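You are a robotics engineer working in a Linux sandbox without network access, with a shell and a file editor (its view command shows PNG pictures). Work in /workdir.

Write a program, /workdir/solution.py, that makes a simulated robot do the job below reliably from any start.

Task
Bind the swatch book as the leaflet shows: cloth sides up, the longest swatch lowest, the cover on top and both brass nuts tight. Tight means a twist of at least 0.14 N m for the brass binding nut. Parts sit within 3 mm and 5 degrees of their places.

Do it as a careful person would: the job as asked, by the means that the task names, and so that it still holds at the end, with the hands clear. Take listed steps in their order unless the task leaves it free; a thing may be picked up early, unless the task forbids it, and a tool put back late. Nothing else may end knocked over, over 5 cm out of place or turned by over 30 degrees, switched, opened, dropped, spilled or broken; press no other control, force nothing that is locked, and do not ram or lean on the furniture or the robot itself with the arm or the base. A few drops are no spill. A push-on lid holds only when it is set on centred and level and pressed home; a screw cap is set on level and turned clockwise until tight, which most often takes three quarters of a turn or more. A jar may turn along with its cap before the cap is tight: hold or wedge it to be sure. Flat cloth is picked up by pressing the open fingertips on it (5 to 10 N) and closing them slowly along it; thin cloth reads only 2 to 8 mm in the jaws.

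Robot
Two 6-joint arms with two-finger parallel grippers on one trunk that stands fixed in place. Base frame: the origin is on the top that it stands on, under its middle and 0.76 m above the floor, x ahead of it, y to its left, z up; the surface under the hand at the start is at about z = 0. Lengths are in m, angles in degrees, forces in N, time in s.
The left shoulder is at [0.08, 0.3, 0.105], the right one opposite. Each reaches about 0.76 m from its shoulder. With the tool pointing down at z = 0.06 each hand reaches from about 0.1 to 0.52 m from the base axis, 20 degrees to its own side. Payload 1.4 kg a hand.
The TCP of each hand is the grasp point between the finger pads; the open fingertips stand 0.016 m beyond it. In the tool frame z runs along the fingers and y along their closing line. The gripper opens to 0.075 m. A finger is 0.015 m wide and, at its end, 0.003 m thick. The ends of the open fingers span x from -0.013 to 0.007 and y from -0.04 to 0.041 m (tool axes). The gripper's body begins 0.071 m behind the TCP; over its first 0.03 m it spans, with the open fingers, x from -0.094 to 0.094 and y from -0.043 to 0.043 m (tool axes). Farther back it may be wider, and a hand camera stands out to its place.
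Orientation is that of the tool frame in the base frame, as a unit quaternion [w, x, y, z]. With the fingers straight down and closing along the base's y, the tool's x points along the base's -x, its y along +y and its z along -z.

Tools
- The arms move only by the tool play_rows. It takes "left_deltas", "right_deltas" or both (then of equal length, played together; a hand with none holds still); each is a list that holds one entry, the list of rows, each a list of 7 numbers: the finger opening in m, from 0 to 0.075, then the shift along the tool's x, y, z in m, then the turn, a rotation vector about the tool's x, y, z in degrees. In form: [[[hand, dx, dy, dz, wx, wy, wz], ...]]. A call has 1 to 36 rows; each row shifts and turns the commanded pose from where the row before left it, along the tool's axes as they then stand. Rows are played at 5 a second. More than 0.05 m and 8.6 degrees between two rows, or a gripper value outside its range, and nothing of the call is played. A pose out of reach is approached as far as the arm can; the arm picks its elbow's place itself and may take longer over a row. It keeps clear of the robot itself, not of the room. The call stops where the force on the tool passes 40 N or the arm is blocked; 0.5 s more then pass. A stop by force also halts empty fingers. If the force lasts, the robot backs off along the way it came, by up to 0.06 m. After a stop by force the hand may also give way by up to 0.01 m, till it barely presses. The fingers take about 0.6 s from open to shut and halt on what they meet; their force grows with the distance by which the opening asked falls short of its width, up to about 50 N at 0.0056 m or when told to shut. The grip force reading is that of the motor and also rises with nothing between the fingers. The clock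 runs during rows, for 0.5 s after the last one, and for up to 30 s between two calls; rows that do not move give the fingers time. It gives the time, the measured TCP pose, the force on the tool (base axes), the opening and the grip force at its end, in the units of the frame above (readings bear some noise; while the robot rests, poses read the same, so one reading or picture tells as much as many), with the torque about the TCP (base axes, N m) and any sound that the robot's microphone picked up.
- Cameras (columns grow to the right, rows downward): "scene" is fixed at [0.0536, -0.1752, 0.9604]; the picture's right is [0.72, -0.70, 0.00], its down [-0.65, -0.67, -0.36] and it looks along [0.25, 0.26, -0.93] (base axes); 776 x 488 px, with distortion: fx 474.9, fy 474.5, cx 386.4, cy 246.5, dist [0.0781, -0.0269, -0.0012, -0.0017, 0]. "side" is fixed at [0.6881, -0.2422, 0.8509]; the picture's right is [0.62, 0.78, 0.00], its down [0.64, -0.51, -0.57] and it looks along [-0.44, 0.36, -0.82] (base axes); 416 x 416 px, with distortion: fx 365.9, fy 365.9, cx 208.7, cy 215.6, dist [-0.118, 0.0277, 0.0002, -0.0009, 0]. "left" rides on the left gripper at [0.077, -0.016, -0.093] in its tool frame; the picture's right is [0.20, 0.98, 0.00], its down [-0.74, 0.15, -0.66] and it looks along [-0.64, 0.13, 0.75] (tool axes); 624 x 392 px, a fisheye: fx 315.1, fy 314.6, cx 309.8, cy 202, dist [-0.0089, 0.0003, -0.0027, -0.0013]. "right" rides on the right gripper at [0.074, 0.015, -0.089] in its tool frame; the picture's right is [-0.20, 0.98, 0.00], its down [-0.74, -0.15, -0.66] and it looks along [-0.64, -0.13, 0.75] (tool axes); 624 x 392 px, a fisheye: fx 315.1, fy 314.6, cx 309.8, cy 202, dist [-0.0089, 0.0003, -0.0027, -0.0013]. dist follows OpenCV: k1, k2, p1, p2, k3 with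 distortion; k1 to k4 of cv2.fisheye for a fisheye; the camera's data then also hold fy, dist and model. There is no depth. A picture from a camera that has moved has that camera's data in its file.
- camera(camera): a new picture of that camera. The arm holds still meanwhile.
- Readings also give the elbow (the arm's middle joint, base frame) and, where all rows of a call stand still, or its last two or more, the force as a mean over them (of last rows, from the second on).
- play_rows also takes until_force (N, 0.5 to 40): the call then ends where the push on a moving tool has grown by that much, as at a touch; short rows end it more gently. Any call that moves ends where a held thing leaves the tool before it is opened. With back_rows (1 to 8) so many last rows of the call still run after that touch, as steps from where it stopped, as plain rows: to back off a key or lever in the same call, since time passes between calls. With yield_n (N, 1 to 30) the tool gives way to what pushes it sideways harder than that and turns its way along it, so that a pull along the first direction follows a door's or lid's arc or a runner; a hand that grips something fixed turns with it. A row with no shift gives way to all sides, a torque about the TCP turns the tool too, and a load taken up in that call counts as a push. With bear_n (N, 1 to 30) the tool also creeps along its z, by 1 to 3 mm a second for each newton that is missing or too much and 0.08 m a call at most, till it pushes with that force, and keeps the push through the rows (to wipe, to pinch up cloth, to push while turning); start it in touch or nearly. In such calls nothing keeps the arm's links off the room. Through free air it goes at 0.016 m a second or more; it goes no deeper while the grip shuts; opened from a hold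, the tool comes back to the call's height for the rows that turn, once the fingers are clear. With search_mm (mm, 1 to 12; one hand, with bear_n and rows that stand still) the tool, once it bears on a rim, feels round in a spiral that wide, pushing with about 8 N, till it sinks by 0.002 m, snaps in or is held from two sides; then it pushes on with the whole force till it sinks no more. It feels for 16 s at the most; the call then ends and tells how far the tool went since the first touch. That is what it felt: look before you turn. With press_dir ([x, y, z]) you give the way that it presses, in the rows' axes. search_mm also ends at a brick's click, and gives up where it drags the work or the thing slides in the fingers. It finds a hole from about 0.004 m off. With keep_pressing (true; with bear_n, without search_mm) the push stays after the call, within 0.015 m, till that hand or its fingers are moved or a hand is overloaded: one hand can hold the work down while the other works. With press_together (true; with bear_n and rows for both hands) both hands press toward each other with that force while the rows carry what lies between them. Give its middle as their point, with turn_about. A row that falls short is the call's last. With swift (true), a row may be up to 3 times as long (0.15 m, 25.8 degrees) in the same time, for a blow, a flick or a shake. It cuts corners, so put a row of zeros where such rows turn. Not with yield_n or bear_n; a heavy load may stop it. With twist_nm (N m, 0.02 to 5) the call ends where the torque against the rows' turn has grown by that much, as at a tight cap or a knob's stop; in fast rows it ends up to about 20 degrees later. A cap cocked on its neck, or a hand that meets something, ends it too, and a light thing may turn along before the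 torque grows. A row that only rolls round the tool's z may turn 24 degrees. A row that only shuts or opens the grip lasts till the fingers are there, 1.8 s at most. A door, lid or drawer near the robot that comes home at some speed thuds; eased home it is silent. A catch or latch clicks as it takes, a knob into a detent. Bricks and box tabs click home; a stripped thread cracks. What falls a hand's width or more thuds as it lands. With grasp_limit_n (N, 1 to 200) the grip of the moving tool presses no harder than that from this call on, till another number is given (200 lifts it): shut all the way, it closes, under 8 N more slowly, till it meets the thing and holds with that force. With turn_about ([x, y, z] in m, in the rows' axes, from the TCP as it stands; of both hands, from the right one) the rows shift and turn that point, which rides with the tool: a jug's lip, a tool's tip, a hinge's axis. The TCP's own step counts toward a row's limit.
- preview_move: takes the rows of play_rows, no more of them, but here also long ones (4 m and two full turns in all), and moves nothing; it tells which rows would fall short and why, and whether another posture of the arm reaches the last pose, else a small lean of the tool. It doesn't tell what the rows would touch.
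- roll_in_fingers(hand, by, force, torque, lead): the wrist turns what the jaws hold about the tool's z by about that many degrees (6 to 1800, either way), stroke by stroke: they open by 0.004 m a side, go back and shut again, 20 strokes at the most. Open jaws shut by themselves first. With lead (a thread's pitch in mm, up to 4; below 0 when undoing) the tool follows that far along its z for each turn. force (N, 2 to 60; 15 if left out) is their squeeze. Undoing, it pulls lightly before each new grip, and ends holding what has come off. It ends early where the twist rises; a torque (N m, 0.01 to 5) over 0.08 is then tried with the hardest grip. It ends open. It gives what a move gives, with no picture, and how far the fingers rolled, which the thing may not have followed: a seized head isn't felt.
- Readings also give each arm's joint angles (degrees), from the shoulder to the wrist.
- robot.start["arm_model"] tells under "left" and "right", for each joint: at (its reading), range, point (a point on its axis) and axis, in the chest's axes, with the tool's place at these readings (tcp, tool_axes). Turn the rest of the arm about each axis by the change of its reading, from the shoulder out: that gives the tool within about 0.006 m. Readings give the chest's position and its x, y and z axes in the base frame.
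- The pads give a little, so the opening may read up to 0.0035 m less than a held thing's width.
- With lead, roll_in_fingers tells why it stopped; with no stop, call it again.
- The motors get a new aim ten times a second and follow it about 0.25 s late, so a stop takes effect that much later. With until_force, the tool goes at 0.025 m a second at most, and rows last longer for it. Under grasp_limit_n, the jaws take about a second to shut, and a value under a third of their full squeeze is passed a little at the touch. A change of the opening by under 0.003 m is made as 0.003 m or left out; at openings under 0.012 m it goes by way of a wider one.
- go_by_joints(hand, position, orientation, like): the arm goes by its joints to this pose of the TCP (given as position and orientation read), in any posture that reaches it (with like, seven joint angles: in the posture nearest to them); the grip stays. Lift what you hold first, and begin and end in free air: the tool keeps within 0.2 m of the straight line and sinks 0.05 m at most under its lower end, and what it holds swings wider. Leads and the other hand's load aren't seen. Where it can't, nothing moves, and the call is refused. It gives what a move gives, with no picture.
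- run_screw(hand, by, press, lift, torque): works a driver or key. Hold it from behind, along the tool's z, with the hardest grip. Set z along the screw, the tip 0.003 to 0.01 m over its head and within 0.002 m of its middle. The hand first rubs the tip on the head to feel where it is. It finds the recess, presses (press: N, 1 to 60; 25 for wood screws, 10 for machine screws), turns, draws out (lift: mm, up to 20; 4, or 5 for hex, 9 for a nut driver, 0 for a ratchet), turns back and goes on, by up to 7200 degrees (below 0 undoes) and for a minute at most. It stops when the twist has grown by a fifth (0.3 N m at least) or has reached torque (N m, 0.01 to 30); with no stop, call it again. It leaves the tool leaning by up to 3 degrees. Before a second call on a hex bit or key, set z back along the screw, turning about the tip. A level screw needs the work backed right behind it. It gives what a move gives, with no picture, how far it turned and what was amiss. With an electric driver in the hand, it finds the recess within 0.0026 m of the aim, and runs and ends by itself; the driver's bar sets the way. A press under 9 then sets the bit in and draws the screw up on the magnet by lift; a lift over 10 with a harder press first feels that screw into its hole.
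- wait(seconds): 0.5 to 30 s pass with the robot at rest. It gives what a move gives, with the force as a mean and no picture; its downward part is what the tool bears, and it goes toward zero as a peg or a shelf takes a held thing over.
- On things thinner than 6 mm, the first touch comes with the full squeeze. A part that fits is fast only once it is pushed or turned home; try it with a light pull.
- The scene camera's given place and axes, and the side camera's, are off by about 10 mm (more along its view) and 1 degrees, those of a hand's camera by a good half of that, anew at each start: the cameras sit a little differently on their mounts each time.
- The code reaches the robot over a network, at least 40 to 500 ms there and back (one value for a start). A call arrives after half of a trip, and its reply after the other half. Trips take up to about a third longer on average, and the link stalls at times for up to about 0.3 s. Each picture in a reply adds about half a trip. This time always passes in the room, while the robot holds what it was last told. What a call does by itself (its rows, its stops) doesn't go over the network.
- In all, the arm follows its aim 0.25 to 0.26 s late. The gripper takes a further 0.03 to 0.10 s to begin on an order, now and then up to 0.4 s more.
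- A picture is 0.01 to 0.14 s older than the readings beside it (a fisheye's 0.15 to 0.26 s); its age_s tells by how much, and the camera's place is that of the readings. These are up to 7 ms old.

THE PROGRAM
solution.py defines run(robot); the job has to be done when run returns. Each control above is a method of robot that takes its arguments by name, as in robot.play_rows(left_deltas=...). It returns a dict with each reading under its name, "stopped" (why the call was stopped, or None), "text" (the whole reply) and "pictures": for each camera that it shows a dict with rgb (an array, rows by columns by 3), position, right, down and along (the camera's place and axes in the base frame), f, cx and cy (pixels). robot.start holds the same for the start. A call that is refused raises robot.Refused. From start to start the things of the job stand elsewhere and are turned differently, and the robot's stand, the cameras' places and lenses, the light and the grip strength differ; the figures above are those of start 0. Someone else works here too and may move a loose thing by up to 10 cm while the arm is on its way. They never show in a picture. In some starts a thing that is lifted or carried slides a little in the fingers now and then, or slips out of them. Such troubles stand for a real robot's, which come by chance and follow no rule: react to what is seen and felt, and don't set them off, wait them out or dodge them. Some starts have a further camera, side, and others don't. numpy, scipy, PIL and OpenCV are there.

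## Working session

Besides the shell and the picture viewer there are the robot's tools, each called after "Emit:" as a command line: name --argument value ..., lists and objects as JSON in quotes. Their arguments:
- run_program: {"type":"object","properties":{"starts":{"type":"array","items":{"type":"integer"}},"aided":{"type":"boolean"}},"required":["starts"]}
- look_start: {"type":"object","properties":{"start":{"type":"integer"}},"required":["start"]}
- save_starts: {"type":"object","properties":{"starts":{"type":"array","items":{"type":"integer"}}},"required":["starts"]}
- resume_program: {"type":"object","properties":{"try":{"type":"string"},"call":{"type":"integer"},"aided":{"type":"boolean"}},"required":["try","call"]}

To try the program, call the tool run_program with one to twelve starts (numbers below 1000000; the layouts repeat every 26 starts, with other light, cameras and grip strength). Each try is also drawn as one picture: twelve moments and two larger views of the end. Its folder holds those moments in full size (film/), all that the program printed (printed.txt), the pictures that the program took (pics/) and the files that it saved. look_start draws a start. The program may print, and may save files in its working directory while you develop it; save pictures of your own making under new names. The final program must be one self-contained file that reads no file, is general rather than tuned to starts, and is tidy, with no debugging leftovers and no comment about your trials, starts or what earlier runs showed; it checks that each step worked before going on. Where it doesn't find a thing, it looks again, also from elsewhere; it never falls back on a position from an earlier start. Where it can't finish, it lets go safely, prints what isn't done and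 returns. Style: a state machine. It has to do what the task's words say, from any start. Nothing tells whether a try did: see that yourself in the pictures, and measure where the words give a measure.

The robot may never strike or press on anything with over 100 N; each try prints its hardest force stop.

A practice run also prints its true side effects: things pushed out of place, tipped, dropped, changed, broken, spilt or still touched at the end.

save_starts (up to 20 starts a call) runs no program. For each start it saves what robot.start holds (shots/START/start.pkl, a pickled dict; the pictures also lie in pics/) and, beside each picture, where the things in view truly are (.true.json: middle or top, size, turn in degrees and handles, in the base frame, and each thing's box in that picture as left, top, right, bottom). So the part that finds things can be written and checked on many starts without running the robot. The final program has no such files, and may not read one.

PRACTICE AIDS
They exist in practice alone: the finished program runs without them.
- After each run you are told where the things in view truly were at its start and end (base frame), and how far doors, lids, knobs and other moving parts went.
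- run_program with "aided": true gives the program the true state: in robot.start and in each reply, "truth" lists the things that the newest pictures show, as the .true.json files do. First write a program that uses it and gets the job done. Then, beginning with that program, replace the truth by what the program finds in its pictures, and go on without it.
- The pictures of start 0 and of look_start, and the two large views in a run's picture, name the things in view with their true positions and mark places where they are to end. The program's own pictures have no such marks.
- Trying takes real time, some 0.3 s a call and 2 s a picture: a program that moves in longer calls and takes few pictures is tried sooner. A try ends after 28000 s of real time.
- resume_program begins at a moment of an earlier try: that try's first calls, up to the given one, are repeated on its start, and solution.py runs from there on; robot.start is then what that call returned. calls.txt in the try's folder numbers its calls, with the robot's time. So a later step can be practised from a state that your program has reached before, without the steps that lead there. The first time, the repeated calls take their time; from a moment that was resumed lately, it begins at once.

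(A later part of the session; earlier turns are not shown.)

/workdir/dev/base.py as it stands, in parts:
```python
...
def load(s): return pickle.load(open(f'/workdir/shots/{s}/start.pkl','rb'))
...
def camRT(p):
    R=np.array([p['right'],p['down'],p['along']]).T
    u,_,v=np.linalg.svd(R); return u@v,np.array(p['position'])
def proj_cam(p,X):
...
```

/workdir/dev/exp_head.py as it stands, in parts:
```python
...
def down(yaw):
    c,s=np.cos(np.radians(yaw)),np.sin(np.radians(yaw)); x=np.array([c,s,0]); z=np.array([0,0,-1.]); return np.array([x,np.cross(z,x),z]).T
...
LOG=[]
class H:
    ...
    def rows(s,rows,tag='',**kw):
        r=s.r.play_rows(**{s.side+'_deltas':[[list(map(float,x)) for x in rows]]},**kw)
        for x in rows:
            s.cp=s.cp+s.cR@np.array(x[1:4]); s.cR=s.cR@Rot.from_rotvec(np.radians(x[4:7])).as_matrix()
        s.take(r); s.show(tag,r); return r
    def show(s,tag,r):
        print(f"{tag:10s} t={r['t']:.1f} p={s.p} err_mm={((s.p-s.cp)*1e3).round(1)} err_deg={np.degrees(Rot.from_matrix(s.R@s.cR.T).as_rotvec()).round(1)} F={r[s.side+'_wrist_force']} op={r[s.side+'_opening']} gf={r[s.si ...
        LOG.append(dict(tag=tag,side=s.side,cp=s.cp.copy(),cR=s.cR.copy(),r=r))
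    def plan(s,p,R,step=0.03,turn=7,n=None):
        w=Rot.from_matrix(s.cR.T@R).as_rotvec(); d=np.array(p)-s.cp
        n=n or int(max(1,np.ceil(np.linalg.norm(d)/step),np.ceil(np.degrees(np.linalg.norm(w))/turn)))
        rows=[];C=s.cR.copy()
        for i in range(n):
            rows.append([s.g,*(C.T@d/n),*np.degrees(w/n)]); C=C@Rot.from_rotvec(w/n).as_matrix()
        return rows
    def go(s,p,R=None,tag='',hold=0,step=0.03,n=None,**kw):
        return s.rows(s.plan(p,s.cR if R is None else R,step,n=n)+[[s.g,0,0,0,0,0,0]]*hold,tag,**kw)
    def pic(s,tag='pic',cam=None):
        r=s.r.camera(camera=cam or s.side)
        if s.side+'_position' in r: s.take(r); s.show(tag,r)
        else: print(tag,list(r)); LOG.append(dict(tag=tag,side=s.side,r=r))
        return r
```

```bash
cd /workdir; ls runs/004_start0/pics | tr '\n' ' '; python3 -c "
import pickle,cv2,numpy as np
st,L=pickle.load(open('runs/004_start0/log.pkl','rb'))
P=[l['r']['pictures']['left'] for l in L if l['tag']=='pic']
print(len(P), [l['r']['taken'] for l in L if l['tag']=='pic'][0])
cv2.imwrite('v/a.png',cv2.resize(P[1]['rgb'][...,::-1],None,fx=2.5,fy=2.5,interpolation=cv2.INTER_CUBIC))
cv2.imwrite('v/b.png',np.vstack([np.hstack([P[0]['rgb'],P[8]['rgb']]),np.hstack([P[13]['rgb'],P[14]['rgb']])])[...,::-1])
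"
```

```text
000_left.json 000_left.png 000_right.json 000_right.png 000_scene.json 000_scene.png 000_side.json 000_side.png 007_left.json 007_left.png 009_left.json 009_left.png 016_left.json 016_left.png 026_left.json 026_left.png 033_left.json 033_left.png 043_left.json 043_left.png 050_left.json 050_left.png 060_left.json 060_left.png 063_left.json 063_left.png 065_left.json 065_left.png 067_left.json 067_left.png 069_left.json 069_left.png 071_left.json 071_left.png 074_left.json 074_left.png 076_left.json 076_left.png 15 
```

View /workdir/v/a.png

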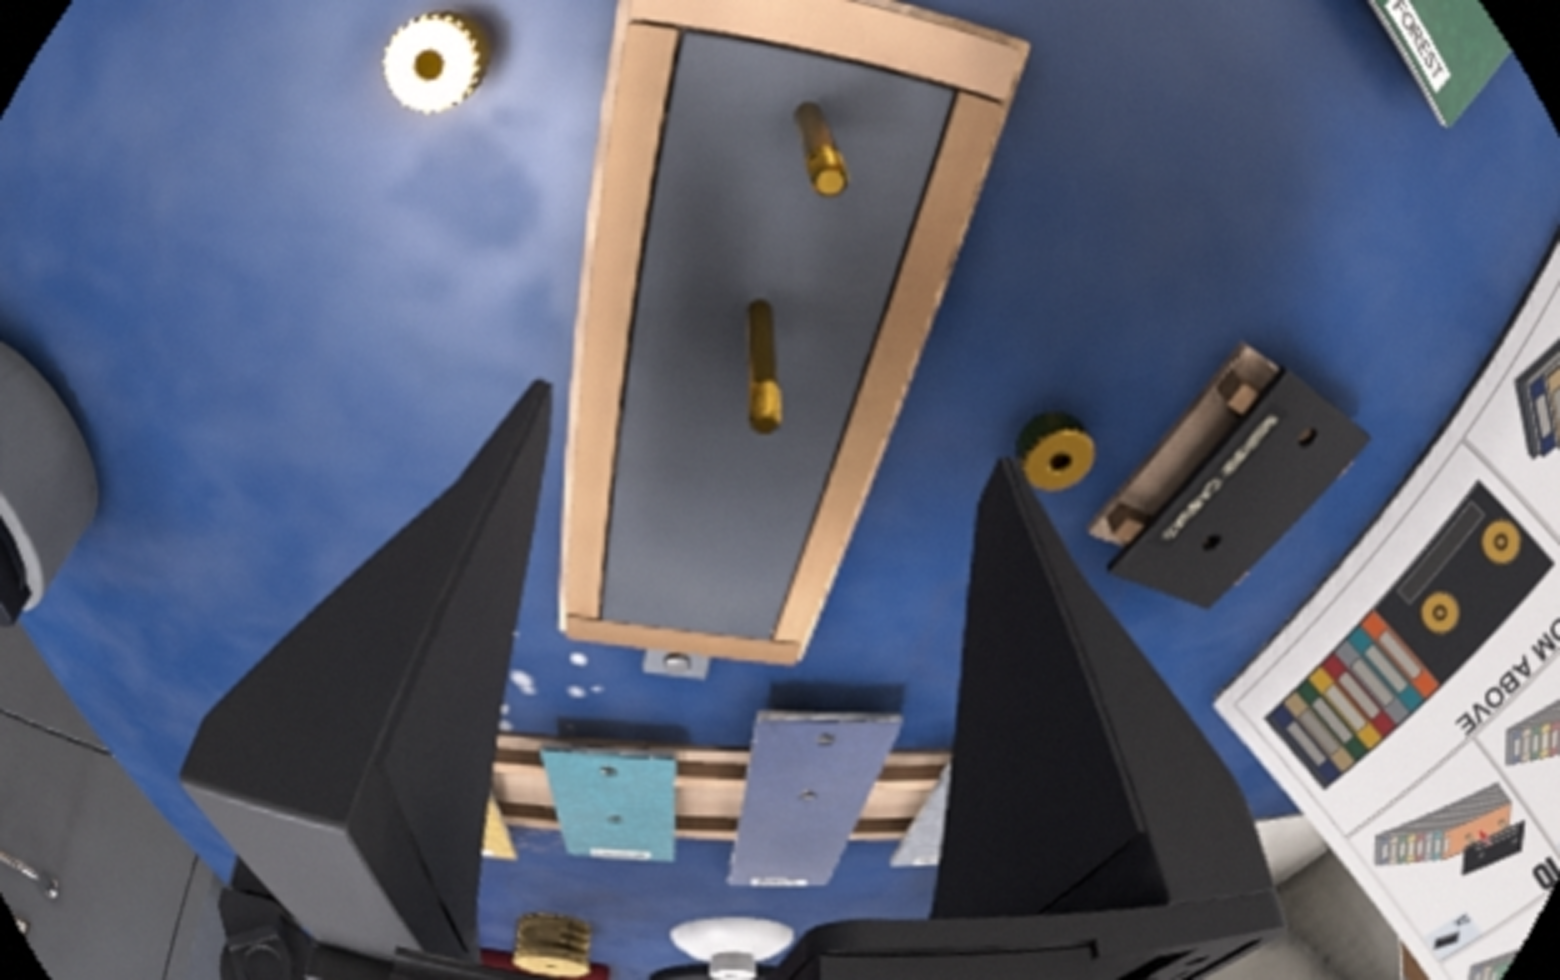

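View /workdir/v/b.png

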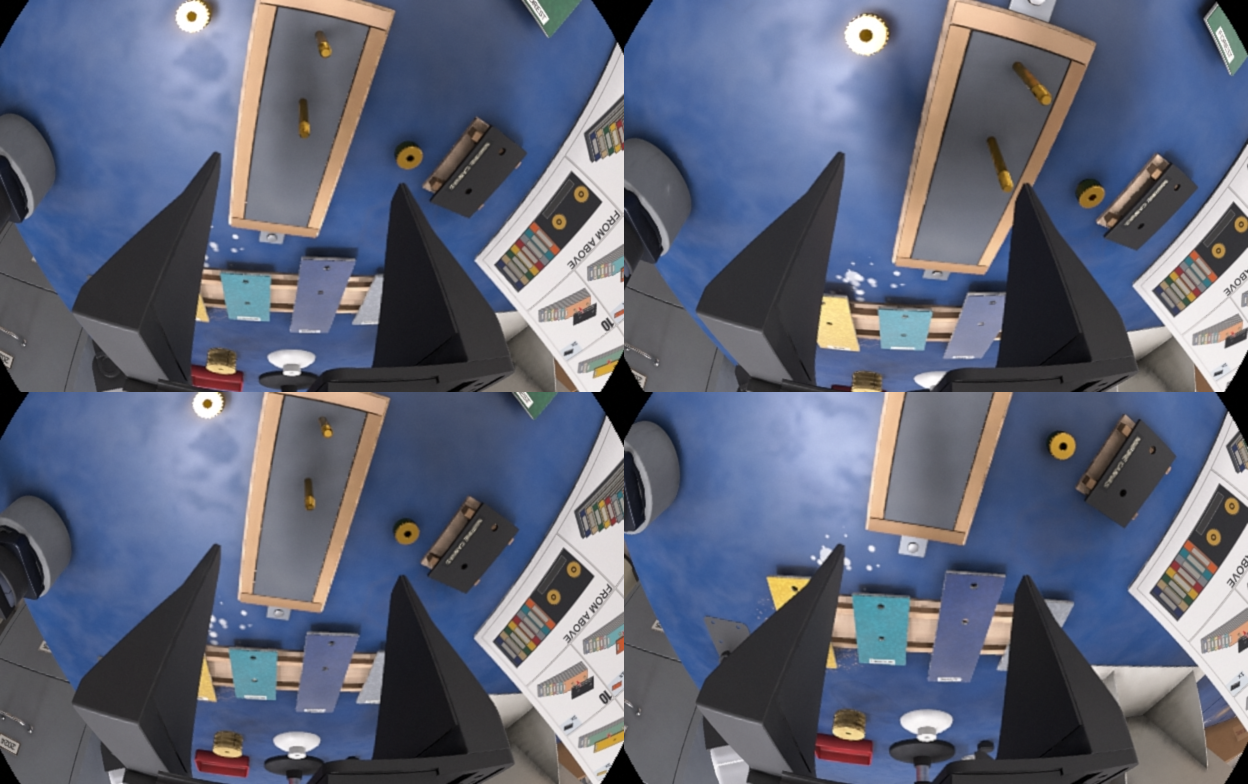

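```bash
cd /workdir; python3 -c "
import pickle,cv2,numpy as np
st,L=pickle.load(open('runs/004_start0/log.pkl','rb'))
P=[l['r']['pictures']['left'] for l in L if l['tag']=='pic']
z=lambda im,x,y,w=100,h=100:cv2.resize(im[y:y+h,x:x+w,::-1],None,fx=5,fy=5,interpolation=cv2.INTER_CUBIC)
cv2.imwrite('v/a.png',np.vstack([np.hstack([z(P[8]['rgb'],380,20),z(P[8]['rgb'],320,110),z(P[8]['rgb'],260,200)]),np.hstack([z(P[10]['rgb'],170,0),z(P[10]['rgb'],170,90),z(P[10]['rgb'],350,120)])]))
"
```

```text
(no output)
```

View /workdir/v/a.png

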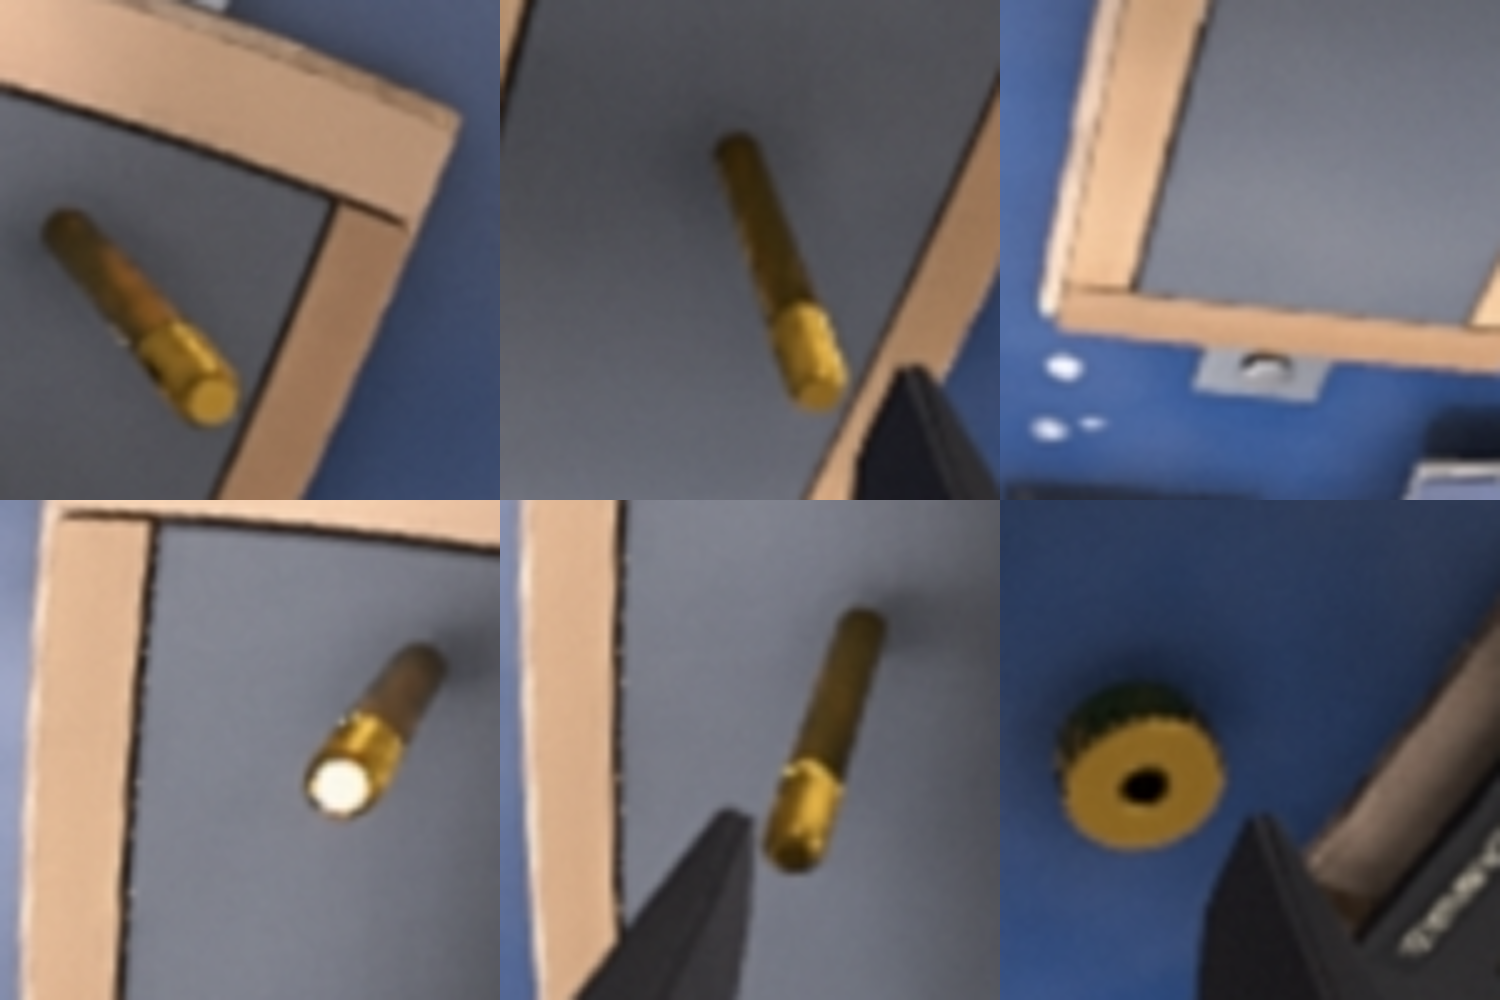

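```bash
cd /workdir; cat > dev/fit0.py <<'EOF'
from base import *
from scipy.optimize import least_squares
np.set_printoptions(precision=4,suppress=True,linewidth=200)
def seg(a,b,step=0.003,m=0.002):
    a=np.array(a,float);b=np.array(b,float);L=np.linalg.norm(b-a); n=max(2,int(round(L/step))) if step<1 else int(step)
    t=(b-a)/L; return a+t*np.linspace(m,L-m,n)[:,None],np.tile(t,(n,1))
def circ(c,r,n=16,a0=0,a1=2*np.pi):
    a=a0+(np.arange(n)+.5)/n*(a1-a0); return np.array(c)+r*np.c_[np.cos(a),np.sin(a),0*a],np.c_[-np.sin(a),np.cos(a),0*a]
def rect(x0,x1,y0,y1,z,nx=40,ny=16):
    z=np.broadcast_to(z,4)
    return [seg((x0,y0,z[0]),(x1,y0,z[0]),nx),seg((x1,y0,z[1]),(x1,y1,z[1]),ny),seg((x1,y1,z[2]),(x0,y1,z[2]),nx),seg((x0,y1,z[3]),(x0,y0,z[3]),ny)]
def jig(g,eye):
    a,b,A,B,zf,x1,x2,r,zb=g
    S=rect(-a,a,-b,b,zf)+rect(-A,A,-B,B,[0 if c else zf for c in (eye[1]<-B,eye[0]>A,eye[1]>B,eye[0]<-A)])
    for x in (x1,x2):
        d=np.array([x-eye[0],-eye[1],0]); d/=np.linalg.norm(d); n=np.array([-d[1],d[0],0]); an=np.arctan2(d[1],d[0])
        for s in (1,-1): S.append(seg(np.array([x,0,zb])+s*r*n,np.array([x,0,0.056])+s*r*n,14))
        S.append(circ((x,0,zb),r,8,an+np.pi/2,an+1.5*np.pi))
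        S.append(circ((x,0,0.056),r,8,an-np.pi/2,an+np.pi/2))
    return np.vstack([s[0] for s in S]),np.vstack([s[1] for s in S])
def search(p,img,Xc,Tc,rng):
    u=proj_cam(p,Xc); t=proj_cam(p,Xc+1e-4*Tc)-u; t/=np.linalg.norm(t,axis=1)[:,None]; n=np.c_[-t[:,1],t[:,0]]
    k=np.arange(-rng-1,rng+1.01,0.5); prof=0
    for o in (-1,0,1):
        q=(u[:,None]+k[None,:,None]*n[:,None]+o*t[:,None]).astype(np.float32)
        prof=prof+cv2.remap(img,q[...,0],q[...,1],cv2.INTER_CUBIC)/3
    g=np.linalg.norm(prof[:,2:]-prof[:,:-2],axis=2); k=k[1:-1]
    sc=g*np.exp(-0.5*(k/rng/0.8)**2); sc[:,[0,-1]]=0; sc[:,1:-1]*=(g[:,1:-1]>=g[:,2:])&(g[:,1:-1]>=g[:,:-2])
    j=sc.argmax(1).clip(1,len(k)-2); i=np.arange(len(j)); a,b,c=g[i,j-1],g[i,j],g[i,j+1]
    d=k[j]+0.25*(a-c)/(a-2*b+c-1e-6)
    ok=(sc.max(1)>3)&(u[:,0]>3)&(u[:,0]<620)&(u[:,1]>3)&(u[:,1]<388)
    return u+d[:,None]*n,n,ok
def lab(p): return cv2.GaussianBlur(cv2.cvtColor(p['rgb'].astype(np.float32)/255,cv2.COLOR_RGB2Lab),(0,0),0.6)
def yawR(d): return Rot.from_euler('z',d,degrees=True).as_matrix()
def draw(p,Xc,fn,q=None,ok=None,k=2.5):
    im=cv2.resize(p['rgb'][...,::-1],None,fx=k,fy=k,interpolation=cv2.INTER_CUBIC)
    for u in proj_cam(p,Xc): cv2.circle(im,tuple(((u+.5)*k-.5).round().astype(int)),1,(0,255,0),-1)
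    cv2.imwrite(fn,im)
if __name__=='__main__':
    st,L=pickle.load(open('../runs/004_start0/log.pkl','rb'))
    P=[l['r']['pictures']['left'] for l in L if l['tag']=='pic'][:14]
    g0=np.array([0.0905,0.029,0.1025,0.041,0.010,-0.074,-0.029,0.003,0.010]); Rj=yawR(-90); tj=np.array([0.28,0.06,0])
    # seed from hand-read corners in picture 1
    R,t=camRT(P[1]); uv=(np.array([[680,30],[954,90],[773,638],[600,618],[828,182],[765,418]])+.5)/2.5-.5
    X=np.array([[-.0905,-.029,.01],[-.0905,.029,.01],[.0905,.029,.01],[.0905,-.029,.01],[-.074,0,.057],[-.029,0,.057]])@Rj.T+tj
    cam=lambda p,v:(Rot.from_rotvec(v[:3]).as_matrix()@camRT(p)[0],camRT(p)[1]+v[3:])
    f=lambda v:(proj_cam(P[1],(X-cam(P[1],v)[1])@cam(P[1],v)[0])-uv).ravel()
    s=least_squares(f,np.zeros(6)); print(np.degrees(s.x[:3]),s.x[3:]*1e3,s.fun.round(1))
    V=np.tile(s.x,(len(P),1)); g=g0.copy(); I=[lab(p) for p in P]
    def pts(i,v,g):
        R,t=cam(P[i],v); X,T=jig(g,(t-tj)@Rj); return (X@Rj.T+tj-t)@R,T@Rj.T@R
    for it,rng in enumerate((7,5,4,3,2.5,2,2)):
        M=[search(P[i],I[i],*pts(i,V[i],g),rng) for i in range(len(P))]
        free=it>=2
        def f(x):
            gg=g0+x[:9] if free else g0
            return np.concatenate([((proj_cam(P[i],pts(i,x[9+6*i:15+6*i],gg)[0])-M[i][0])*M[i][1]).sum(1)[M[i][2]] for i in range(len(P))]+[x[:9]*1e3*np.array([1,1,1,1,1,1,1,1,30])])
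        s=least_squares(f,np.r_[g-g0,V.ravel()],loss='cauchy',f_scale=0.5,max_nfev=8); V=s.x[9:].reshape(-1,6); g=g0+s.x[:9]
        print(rng,np.median(abs(s.fun)),g*1e3)
    for i in range(len(P)):
        R,t=cam(P[i],V[i]); print(i,P[i]['position'],np.degrees(V[i,:3]).round(2),(V[i,3:]*1e3).round(2))
    draw(P[8],pts(8,V[8],g)[0],'../v/a.png')
EOF
cd dev; time python3 fit0.py
```

```text
[ 1.0906 -2.0863  0.2744] [-7.2727 -8.4824 -1.2573] [ 1.3 -1.2 -0.7 -1.4 -0.3  0.8  0.   0.6 -0.9  2.5  0.7 -1.5]
7 0.812508587468713 [ 90.5  29.  102.5  41.   10.  -74.  -29.    3.   10. ]
5 0.5246744223219919 [ 90.5  29.  102.5  41.   10.  -74.  -29.    3.   10. ]
4 0.3667926128975443 [ 90.128   29.1627 102.1116  41.3827   9.13   -74.5765 -28.193    2.5982  10.0044]
3 0.3120912960386867 [ 95.185   30.7488 108.1276  43.6946   9.3652 -79.2841 -29.1584   2.7934  10.0033]
2.5 0.2634332850087895 [ 94.5576  30.7459 107.3278  43.7647   9.8427 -79.9423 -29.7475   2.8168  10.0037]
2 0.25489502877754155 [ 93.8868  30.5711 105.8079  43.5002   9.4917 -79.4152 -29.657    2.8019  10.0022]
2 0.2620786161297464 [ 93.9097  30.57   105.7529  43.4965   9.3536 -79.464  -29.7399   2.8028  10.0016]
0 [0.265  0.1782 0.2149] [-0.01 -2.33  0.53] [-8.29 -2.54  0.09]
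1 [0.2659 0.1775 0.1807] [-0.05 -2.18  0.42] [-8.08 -1.97 -1.14]
2 [0.2685 0.1783 0.179 ] [-0.06 -2.31  0.26] [-8.22 -3.17 -1.15]
3 [0.2633 0.1782 0.1779] [-0.11 -2.36  0.48] [-7.92 -1.88 -1.77]
4 [0.2622 0.1821 0.1775] [-0.08 -2.39  0.26] [-8.75 -2.55 -1.47]
5 [0.2622 0.1768 0.1792] [-0.19 -2.38  0.5 ] [-8.05 -1.8  -1.81]
6 [0.2626 0.1765 0.183 ] [-0.11 -2.4   0.45] [-8.19 -2.23 -1.42]
7 [0.2627 0.1759 0.1774] [-0.1  -2.37  0.46] [-8.1  -2.01 -1.58]
8 [0.2271 0.178  0.1773] [-0.42 -2.51  0.52] [-8.54 -1.8  -2.21]
9 [0.2643 0.1779 0.1778] [-0.16 -2.38  0.36] [-9.59 -2.79 -1.52]
10 [0.3019 0.1775 0.1784] [-0.09 -1.9   0.22] [-5.62 -2.95 -1.45]
11 [0.2662 0.1774 0.1761] [-0.07 -2.35  0.46] [-7.32 -2.09 -0.29]
12 [0.2646 0.1407 0.1774] [-1.85 -2.35  0.67] [-7.81  5.5  -3.51]
13 [0.2645 0.1774 0.2405] [-0.12 -2.3   0.23] [-8.78 -4.2   0.11]
real	0m23.731s
user	0m28.362s
sys	0m0.195s
```

```bash
cd /workdir/dev; cat > mount.py <<'EOF'
from base import *
np.set_printoptions(precision=4,suppress=True,linewidth=200)
def quatR(q): return Rot.from_quat([q[1],q[2],q[3],q[0]]).as_matrix()
for side in ('left','right'):
  A=[];T=[]
  for s in range(26):
    st=load(s); p=st['pictures'][side]; R,t=camRT(p); Rt=quatR(st[side+'_orientation']); pt=np.array(st[side+'_position'])
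    tt=(t-pt)@Rt; RR=Rt.T@R
    A.append(np.r_[tt*1e3,np.degrees(Rot.from_matrix(RR).as_rotvec()),p['f'],p['cx'],p['cy']])
    if s<12:
      im=cv2.resize(p['rgb'][130:210,190:440,::-1],None,fx=1.6,fy=1.6,interpolation=cv2.INTER_CUBIC)
      for y in (-0.0375,0.0375):
        u=(proj_cam(p,(np.array([0,y,0.016])-tt)@RR)-[190,130]+.5)*1.6
        cv2.drawMarker(im,tuple(u.astype(int)),(0,255,255),0,7)
      T.append(im)
  A=np.array(A); print(side); print(A[:6].round(1)); print(A.mean(0),A.std(0))
  cv2.imwrite(f'../v/{side}.png',np.vstack([np.hstack(T[i:i+4]) for i in (0,4,8)]))
cv2.imwrite('../v/a.png',np.vstack([cv2.imread('../v/left.png'),cv2.imread('../v/right.png')]))
EOF
python3 mount.py
```

```text
left
[[ 75.9 -15.5 -93.9 -34.4 -28.   74.7 315.1 309.8 202. ]
 [ 76.5 -15.5 -93.8 -34.5 -28.   74.7 315.1 309.8 202. ]
 [ 76.9 -17.3 -94.2 -34.4 -27.8  74.8 315.1 309.8 202. ]
 [ 78.2 -15.  -93.6 -34.5 -27.9  74.7 315.1 309.8 202. ]
 [ 77.9 -14.3 -93.7 -34.3 -28.   74.7 315.1 309.8 202. ]
 [ 76.3 -16.8 -93.7 -34.4 -27.9  74.7 315.1 309.8 202. ]]
[ 77.3265 -16.0715 -93.7818 -34.3795 -27.9442  74.7059 315.1    309.8    202.    ] [0.9527 0.9904 0.1926 0.0789 0.0667 0.0626 0.     0.     0.    ]
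right
[[ 73.6  15.6 -88.5 -29.6 -36.2  96.8 315.1 309.8 202. ]
 [ 77.4  16.2 -93.  -29.6 -36.3  96.8 315.1 309.8 202. ]
 [ 77.1  16.1 -92.8 -29.4 -36.2  96.8 315.1 309.8 202. ]
 [ 77.7  16.1 -92.7 -29.6 -36.3  96.7 315.1 309.8 202. ]
 [ 77.7  16.6 -92.9 -29.4 -36.3  96.7 315.1 309.8 202. ]
 [ 77.4  16.2 -92.9 -29.5 -36.2  96.8 315.1 309.8 202. ]]
[ 77.2921  16.0058 -92.7077 -29.5095 -36.2491  96.8157 315.1    309.8    202.    ] [0.8093 0.2968 0.8513 0.1038 0.0774 0.05   0.     0.     0.    ]
```

View /workdir/v/a.png

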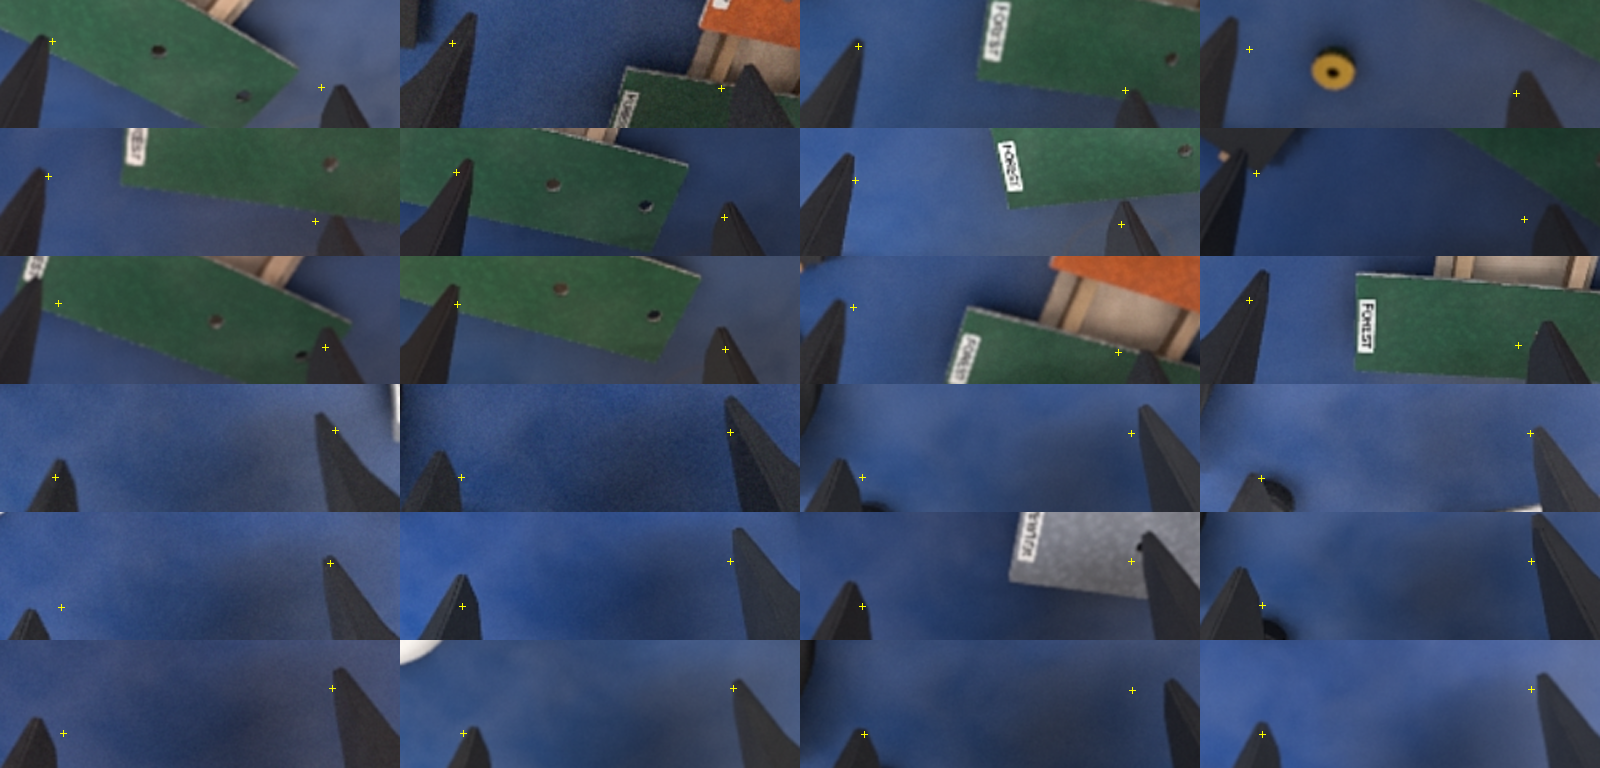

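```bash
cd /workdir; python3 - <<'EOF'
s=open('dev/exp_head.py').read()
s=s.replace("else: print(tag,list(r)); LOG.append(dict(tag=tag,side=s.side,r=r))","else: LOG.append(dict(tag=tag,side=s.side,r=r,last={k:v for k,v in s.last.items() if k!='pictures'}))")
s=s.replace('''        print(f"{tag:10s}''','''        if tag[:1]!='_': print(f"{tag:10s}''')
s=s.replace('''        return s.rows(s.plan(p,s.cR if R is None else R,step,n=n)+[[s.g,0,0,0,0,0,0]]*hold,tag,**kw)''','''        rows=s.plan(p,s.cR if R is None else R,step,n=n)+[[s.g,0,0,0,0,0,0]]*hold
        for i in range(0,len(rows),36): r=s.rows(rows[i:i+36],tag,**kw)
        return r''')
open('dev/exp_head.py','w').write(s)
EOF
cat dev/exp_head.py > solution.py; cat >> solution.py <<'EOF'
def tilt(R,ax,ay): return R@Rot.from_euler('xy',[ax,ay],degrees=True).as_matrix()
def run(robot):
    L=H(robot,'left'); R=H(robot,'right'); rg=np.random.default_rng(0)
    jy=0.06 if robot.start['pictures']['scene']['position'][0]>0.03 else 0.16
    L.go([0.36,0.28,0.16],down(180),'_up')
    # fingers
    L.go([0.22,0.0,0.10],down(100),'_f',hold=3)
    def fingers(h):
        for g in (0.075,0.055,0.04,0.021,0.0):
            h.g=g; h.go(h.cp,tag='_g',hold=4); h.pic('fing')
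        h.g=0.075; h.go(h.cp,tag='_g',hold=3)
    L.go([0.14,0.08,0.06],down(110),'f',hold=3); fingers(L)
    L.go([0.14,0.08,0.14],down(110),'_f')
    for i in range(30):
        yaw=rg.uniform(60,200); z=rg.uniform(0.10,0.2); Rr=tilt(down(yaw),*rg.uniform(-12,12,2))
        c=np.array([0.28,jy,0.02])+np.r_[rg.uniform(-.04,.04,2),0]
        p=c+down(yaw)[:,0]*(0.02+0.55*(z-0.1)); p[2]=z
        L.go(p,Rr,'mv',hold=3); L.pic('jig')
    # repeatability
    P=np.array([0.28,jy+0.05,0.09]); L.go(P+[0,0,0.03],down(90),'_mv')
    for d in ([.02,0,0],[-.02,0,0],[0,.02,0],[0,-.02,0],[0,0,.02],[.02,0,0],[-.02,0,0],[0,.02,0],[0,-.02,0],[0,0,.02]):
        L.go(P+d,tag='_mv'); L.go(P,tag='rep',hold=3); L.pic('rep')
    for d in (8,-8,8,-8):
        L.go(P,down(90+d),tag='_mv'); L.go(P,down(90),tag='rep',hold=3); L.pic('rep')
    L.go([0.3,0.3,0.14],down(100),'_mv')
    for p,y in (([0.23,0.36,0.10],130),([0.30,0.36,0.09],100),([0.37,0.32,0.08],90),([0.42,0.32,0.08],85),([0.3,0.33,0.12],250),([0.36,0.30,0.08],250),([0.38,0.08,0.07],130),([0.42,0.09,0.06],80)):
        L.go([*L.cp[:2],0.12],tag='_mv'); L.go([*p[:2],0.12],down(170),'_mv'); L.go([*p[:2],0.12],down(y),'_mv'); L.go(p,down(y),'mv',hold=3); L.pic('rack')
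    L.go([*L.cp[:2],0.14],tag='_mv'); L.go([0.25,0.42,0.16],down(170),'_mv')
    R.go([0.33,-0.2,0.18],down(180),'_up'); R.go([0.3,-0.1,0.16],down(250),'_up')
    R.go([0.15,-0.02,0.12],down(250),'_f');R.go([0.15,-0.02,0.06],down(250),'f',hold=3); fingers(R); R.go([0.15,-0.02,0.14],down(250),'_f')
    for i in range(14):
        yaw=rg.uniform(200,300); z=rg.uniform(0.10,0.18); Rr=tilt(down(yaw),rg.uniform(-8,8),rg.uniform(-5,15))
        c=np.array([0.27,jy-0.05,0.02])+np.r_[rg.uniform(-.03,.03,2),0]
        p=c+down(yaw)[:,0]*(0.02+0.55*(z-0.1)); p[2]=z
        R.go(p,Rr,'mv',hold=3); R.pic('jig')
    for p,y in (([0.35,-0.19,0.09],275),([0.26,-0.17,0.07],275),([0.19,-0.19,0.08],275),([0.41,-0.14,0.08],265)):
        R.go([*R.cp[:2],0.12],tag='_mv'); R.go([*p[:2],0.12],down(y),'_mv'); R.go(p,down(y),'mv',hold=3); R.pic('rack')
    pickle.dump((robot.start,LOG),open('log.pkl','wb'))
EOF
```

```text
(no output)
```

Emit:
run_program --starts '[0]'

```text
start 0: the program ran to its end; ended at 298 s after 221 calls; force stops 0; side effects: none; picture: runs/005_start0/film.png
truly, at the start (base frame, m): blue canvas swatch middle [0.349, -0.154, 0.015], turned -84.0 degrees; beige canvas swatch middle [0.205, 0.372, 0.015], turned -112.0 degrees; green canvas swatch middle [0.442, 0.278, 0.015], turned -112.0 degrees; yellow canvas swatch middle [0.18, -0.172, 0.015], turned -84.0 degrees; red canvas swatch middle [0.284, 0.341, 0.015], turned -112.0 degrees; grey canvas swatch middle [0.433, -0.145, 0.015], turned -84.0 degrees; teal canvas swatch middle [0.264, -0.163, 0.015], turned -84.0 degrees; orange canvas swatch middle [0.363, 0.31, 0.015], turned -112.0 degrees; swatch book cover middle [0.443, 0.063, 0.015], turned -102.0 degrees; brass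 binding nut middle [0.37, 0.063, 0.007], turned -168.0 degrees; brass binding nut middle [0.2, 0.138, 0.007], turned -106.0 degrees; swatch rest middle [0.323, 0.325, 0.007], turned -112.0 degrees; rain hood middle [0.36, -0.4, 0.016], turned 0.0 degrees; swatch rest middle [0.306, -0.158, 0.007], turned -84.0 degrees; cracked louver middle [0.23, -0.41, 0.017], turned 0.0 degrees; knurled hood nut middle [0.5, -0.49, 0.012], turned 0.0 degrees
truly, at the end (base frame, m): blue canvas swatch middle [0.349, -0.154, 0.015], turned -84.0 degrees; beige canvas swatch middle [0.205, 0.372, 0.015], turned -112.0 degrees; green canvas swatch middle [0.442, 0.278, 0.015], turned -112.0 degrees; yellow canvas swatch middle [0.18, -0.172, 0.015], turned -84.0 degrees; red canvas swatch middle [0.284, 0.341, 0.015], turned -112.0 degrees; grey canvas swatch middle [0.434, -0.145, 0.015], turned -84.0 degrees; teal canvas swatch middle [0.265, -0.163, 0.015], turned -84.0 degrees; orange canvas swatch middle [0.363, 0.31, 0.015], turned -112.0 degrees; swatch book cover middle [0.443, 0.063, 0.015], turned -102.0 degrees; brass binding nut middle [0.37, 0.063, 0.007], turned -168.0 degrees; brass binding nut middle [0.2, 0.138, 0.007], turned -106.0 degrees; swatch rest middle [0.443, 0.063, 0.007], turned -102.0 degrees; swatch rest middle [0.323, 0.325, 0.007], turned -112.0 degrees; swatch book back middle [0.28, 0.06, 0.031], turned -90.0 degrees; swatch rest middle [0.307, -0.158, 0.007], turned -84.0 degrees; swatch book leaflet middle [0.633, 0.146, 0.133], turned -93.0 degrees
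]
mv         t=247.3 p=[ 0.2999 -0.0513  0.1112] err_mm=[  8.5 -11.7  -8.6] err_deg=[ 0.7 -0.5 -0.2] F=[-1.9, -3.2, -1.5] op=0.0749 gf=0.0  []
mv         t=248.3 p=[ 0.297  -0.0525  0.1124] err_mm=[ 75.8 -12.3 -60.4] err_deg=[-0.9  6.1 42.6] F=[2.5, 5.7, 1.6] op=0.0749 gf=0.1  []
mv         t=250.3 p=[ 0.2678 -0.0152  0.0477] err_mm=[ 34.7 -18.8 -59.4] err_deg=[-0.8  6.1 41.9] F=[0.8, 1.9, 0.1] op=0.0749 gf=0.0  []
mv         t=253.2 p=[ 0.3574 -0.0083  0.0805] err_mm=[ 55.6  40.6 -66.7] err_deg=[-0.8  5.8 42.3] F=[-1.0, -1.9, -0.1] op=0.0749 gf=0.1  []
mv         t=255.8 p=[ 0.309  -0.0144  0.0837] err_mm=[ 48.9   6.4 -64.5] err_deg=[-0.8  6.9 42.3] F=[2.4, 2.0, 1.3] op=0.0749 gf=0.1  []
mv         t=258.0 p=[ 0.2747 -0.0416  0.0726] err_mm=[ 58.8 -22.6 -58.4] err_deg=[ 0.2  4.  45.7] F=[-2.5, -2.6, -0.9] op=0.0749 gf=0.1  []
mv         t=261.6 p=[ 0.3619 -0.0006  0.0686] err_mm=[ 54.8  50.7 -69.2] err_deg=[-0.   4.8 44.7] F=[1.5, 1.9, 0.8] op=0.0749 gf=0.0  []
mv         t=265.4 p=[ 0.298  -0.02    0.0454] err_mm=[ 48.7   0.8 -60.2] err_deg=[ 0.1  4.1 45.6] F=[-1.1, -0.2, -0.5] op=0.0749 gf=0.1  []
mv         t=268.7 p=[0.3033 0.0027 0.0614] err_mm=[ 34.4   9.3 -64. ] err_deg=[-0.1  4.8 44.7] F=[1.4, 3.9, -0.1] op=0.0749 gf=0.0  []
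mv         t=270.9 p=[ 0.2734 -0.0044  0.0776] err_mm=[ 43.7 -21.5 -68.7] err_deg=[ 3.3  0.4 65.1] F=[-1.1, -2.5, -1.3] op=0.0749 gf=0.1  []
mv         t=272.9 p=[ 0.3135 -0.0116  0.1037] err_mm=[ 73.6  10.9 -73.3] err_deg=[ 3.1  1.2 64.6] F=[0.8, 2.3, 0.3] op=0.0749 gf=0.0  []
mv         t=275.7 p=[ 0.356  -0.0118  0.1009] err_mm=[ 97.8  48.7 -72.2] err_deg=[ 3.3  0.6 64.6] F=[-1.8, -1.7, -0.2] op=0.0749 gf=0.0  []
mv         t=277.3 p=[0.3714 0.0202 0.0925] err_mm=[ 52.1  82.4 -70. ] err_deg=[-1.7  0.9 50.3] F=[0.6, 2.9, 0.9] op=0.0749 gf=0.0  []
mv         t=279.8 p=[ 0.3522 -0.0025  0.0925] err_mm=[ 63.6  58.7 -70.6] err_deg=[-1.7  1.3 50.7] F=[1.5, 3.1, 0.5] op=0.0749 gf=0.0  []
mv         t=284.0 p=[ 0.4883 -0.0378  0.0238] err_mm=[138.3 152.2 -66.2] err_deg=[-1.9  0.8 50.4] F=[2.2, 2.5, 1.3] op=0.0749 gf=0.1  []
mv         t=288.3 p=[ 0.4168 -0.0954  0.0276] err_mm=[156.8  74.6 -42.4] err_deg=[-2.6 -0.2 50.8] F=[3.0, 4.2, 10.8] op=0.0749 gf=0.0  []
mv         t=292.4 p=[ 0.39   -0.1608  0.0321] err_mm=[200.   29.2 -47.9] err_deg=[-2.  -0.3 50.4] F=[1.1, 0.0, 9.6] op=0.0749 gf=0.1  []
mv         t=297.2 p=[ 0.4632 -0.0126  0.018 ] err_mm=[ 53.2 127.4 -62. ] err_deg=[-1.7  0.7 53.2] F=[7.8, 7.3, 5.3] op=0.0749 gf=0.1  []
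```

```bash
cd /workdir; sed 's/op=0.07[0-9]* gf=[0-9.]*//' runs/005_start0/printed.txt | cut -c1-150 | sed -n '1,6p;44,57p'; python3 -c "
import pickle
st,L=pickle.load(open('runs/005_start0/log.pkl','rb'))
n=0
for l in L:
    t=l['r']['text']
    extra=[x for x in t.split('\n') if not any(x.startswith(k) for k in ('t:','left_','right_','chest','taken','left joints','right joints'))]
    if extra and n<5: print(l['tag'],l['side'],l['r'].get('t'),l['r']['stopped'],extra, l['r'].get(l['side']+'_joint angles')); n+=1
"
```

```text
f          t=6.9 p=[0.1413 0.0797 0.0594] err_mm=[ 1.3 -0.3 -0.6] err_deg=[0.2 0.3 0. ] F=[1.5, -2.2, 0.1]   []
mv         t=22.4 p=[0.2726 0.1126 0.1264] err_mm=[-2.5  1.7 -0.6] err_deg=[-0.   0.2 -0.6] F=[-1.8, 0.0, 0.1]   []
mv         t=23.9 p=[0.2623 0.0788 0.1544] err_mm=[  6.2  24.  -18.5] err_deg=[-0.7 -9.8  1.9] F=[-4.2, 3.2, -3.0]   []
mv         t=26.5 p=[0.3037 0.0846 0.0912] err_mm=[ 16.5  21.3 -12.2] err_deg=[-0.9 -9.1  0.8] F=[1.6, -1.8, 0.0]   []
mv         t=30.3 p=[0.2959 0.1347 0.1272] err_mm=[ 11.2  20.6 -15.1] err_deg=[-1.2 -9.4  2. ] F=[1.9, -0.5, -0.1]   []
mv         t=33.3 p=[0.2715 0.1173 0.1199] err_mm=[ 10.8  22.4 -18.5] err_deg=[-0.7 -9.9  0.9] F=[-3.7, 1.2, -0.3]   []
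rep        t=148.7 p=[0.2829 0.1187 0.0544] err_mm=[  2.9   8.7 -35.6] err_deg=[ -6.   -4.4 -36.5] F=[0.3, -0.7, 0.2]   []
rep        t=151.5 p=[0.2811 0.1204 0.0539] err_mm=[  1.1  10.4 -36.1] err_deg=[ -6.2  -4.5 -36.7] F=[-0.9, 1.6, -0.5]   []
mv         t=160.6 p=[0.3925 0.3506 0.0437] err_mm=[162.5  -9.4 -56.3] err_deg=[ -6.   -4.9 -36.5] F=[1.0, 0.3, 1.1]   []
mv         t=167.9 p=[0.45   0.3074 0.0414] err_mm=[150.  -52.6 -48.6] err_deg=[ -6.   -4.8 -36.6] F=[-0.2, 0.5, 1.5]   []
mv         t=176.7 p=[0.4814 0.2336 0.0413] err_mm=[111.4 -86.4 -38.7] err_deg=[ -6.2  -4.9 -36.8] F=[0.4, 0.1, 0.9]   []
mv         t=186.0 p=[0.5168 0.2051 0.0472] err_mm=[  96.8 -114.9  -32.8] err_deg=[ -6.   -5.7 -36.6] F=[0.2, 0.2, 1.2]   []
mv         t=194.9 p=[0.4248 0.2864 0.0654] err_mm=[124.8 -43.6 -54.6] err_deg=[ -5.9  -4.7 -37.5] F=[3.7, -0.2, 1.0]   []
mv         t=203.6 p=[0.4568 0.224  0.0401] err_mm=[ 96.8 -76.  -39.9] err_deg=[ -5.8  -5.3 -36.9] F=[-0.4, 0.4, 0.9]   []
mv         t=211.2 p=[0.3417 0.0355 0.0475] err_mm=[-38.3 -44.5 -22.5] err_deg=[ -6.3  -5.3 -36.5] F=[1.1, -0.7, 2.4]   []
mv         t=219.2 p=[0.3805 0.0179 0.0421] err_mm=[-39.5 -72.1 -17.9] err_deg=[ -6.3  -5.4 -36.6] F=[0.9, 0.0, 1.1]   []
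f          t=231.9 p=[ 0.1587 -0.0321  0.0523] err_mm=[  8.7 -12.1  -7.7] err_deg=[0.8 0.4 0. ] F=[-0.2, 0.3, 1.0]   []
mv         t=247.3 p=[ 0.2999 -0.0513  0.1112] err_mm=[  8.5 -11.7  -8.6] err_deg=[ 0.7 -0.5 -0.2] F=[-1.9, -3.2, -1.5]   []
mv         t=248.3 p=[ 0.297  -0.0525  0.1124] err_mm=[ 75.8 -12.3 -60.4] err_deg=[-0.9  6.1 42.6] F=[2.5, 5.7, 1.6]   []
mv         t=250.3 p=[ 0.2678 -0.0152  0.0477] err_mm=[ 34.7 -18.8 -59.4] err_deg=[-0.8  6.1 41.9] F=[0.8, 1.9, 0.1]   []
mv left 23.9 None ['left hand out of reach, approached as far as the arm can: row 3 (row 3: joint 4 at its end (1 is at the shoulder); short by 0.011 m and 3.0 degrees)'] [47.2, 18.8, 0.0, 76.4, 87.7, 93.2, 14.6]
mv left 62.3 None ['left hand out of reach, approached as far as the arm can: row 6 (row 6: joint 4 at its end (1 is at the shoulder); short by 0.007 m and 6.0 degrees)'] [44.3, 7.7, 0.0, 89.6, 87.6, 94.9, 16.9]
_mv left 181.1 None ['left hand out of reach, approached as far as the arm can: row 12 (row 12: joint 4 at its end (1 is at the shoulder); short by 0.006 m and 7.0 degrees)'] [12.6, 54.6, 0.0, 33.0, 88.1, 83.5, -41.1]
_mv left 184.3 None ['left hand out of reach, approached as far as the arm can: row 13 (row 13: joint 6 at its end (1 is at the shoulder); short by 0.002 m and 7.0 degrees)'] [14.0, 35.3, 0.0, 68.4, 72.1, 83.7, -117.4]
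_up right 225.6 None ['right hand out of reach, approached as far as the arm can: row 5 (row 5: joint 4 at its end (1 is at the shoulder); short by 0.019 m and 0.0 degrees)'] [15.0, 15.1, 0.0, 77.3, 87.6, 89.7, 14.9]
```

```bash
cd /workdir/dev; cat > cal1.py <<'EOF'
from fit0 import *
def quatR(q): return Rot.from_quat([q[1],q[2],q[3],q[0]]).as_matrix()
st,L=pickle.load(open('../runs/005_start0/log.pkl','rb'))
K={k:Kin(st,k) for k in ('left','right')}
for side in K:
    A=[];E=[]
    for l in L:
        if l['side']==side and 'last' in l:
            p=l['r']['pictures'][side]; r=l['last']; R,t=camRT(p); Rt=quatR(r[side+'_orientation']); pt=np.array(r[side+'_position'])
            A.append(np.r_[(t-pt)@Rt*1e3,np.degrees(Rot.from_matrix(Rt.T@R).as_rotvec())])
            q=np.radians(r[side+'_joint angles'])[[0,1,3,4,5,6]]; x,B,_=K[side].fk(q)
            E.append(np.r_[(x-pt)*1e3,np.degrees(Rot.from_matrix(B@Rt.T).as_rotvec())])
    A=np.array(A);E=np.array(E); print(side,'cam in tool',A.mean(0),A.std(0)); print(' fk err',E.mean(0),E.std(0))
    print(A[::9].round(1))
P=[l['r']['pictures'][l['side']] for l in L if l['tag']=='fing']
cv2.imwrite('../v/a.png',np.vstack([np.hstack([P[i]['rgb'][100:,40:560] for i in j]) for j in ((0,1,3),(4,5,6),(7,8,9))])[...,::-1])
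EOF
python3 cal1.py
```

```text
left cam in tool [ 77.6391 -14.9814 -93.8719 -34.3335 -27.9169  74.6851] [1.0512 0.4836 0.2595 0.0724 0.0555 0.0519]
 fk err [-0.0114  0.0347  0.1247 -0.007  -0.0085  0.0005] [0.1898 0.2144 0.1995 0.0587 0.0514 0.0639]
[[ 77.6 -14.5 -94.  -34.3 -27.9  74.8]
 [ 76.4 -14.7 -94.2 -34.4 -28.   74.7]
 [ 75.9 -15.9 -93.7 -34.4 -28.   74.7]
 [ 76.8 -14.4 -93.8 -34.4 -27.9  74.7]
 [ 78.7 -15.  -93.8 -34.3 -28.   74.7]
 [ 78.3 -15.2 -93.8 -34.3 -27.9  74.6]
 [ 76.1 -16.5 -93.8 -34.4 -28.   74.7]]
right cam in tool [ 73.6639  14.9237 -88.4275 -29.5318 -36.2995  96.7542] [0.321  0.2529 0.1983 0.0675 0.0558 0.0502]
 fk err [-0.0305 -0.0204 -0.0295  0.0051  0.0018  0.0094] [0.19   0.2562 0.2677 0.0383 0.0542 0.055 ]
[[ 73.4  15.3 -88.3 -29.5 -36.3  96.9]
 [ 73.8  14.6 -88.4 -29.6 -36.3  96.7]
 [ 73.7  14.8 -88.6 -29.5 -36.3  96.8]]
```

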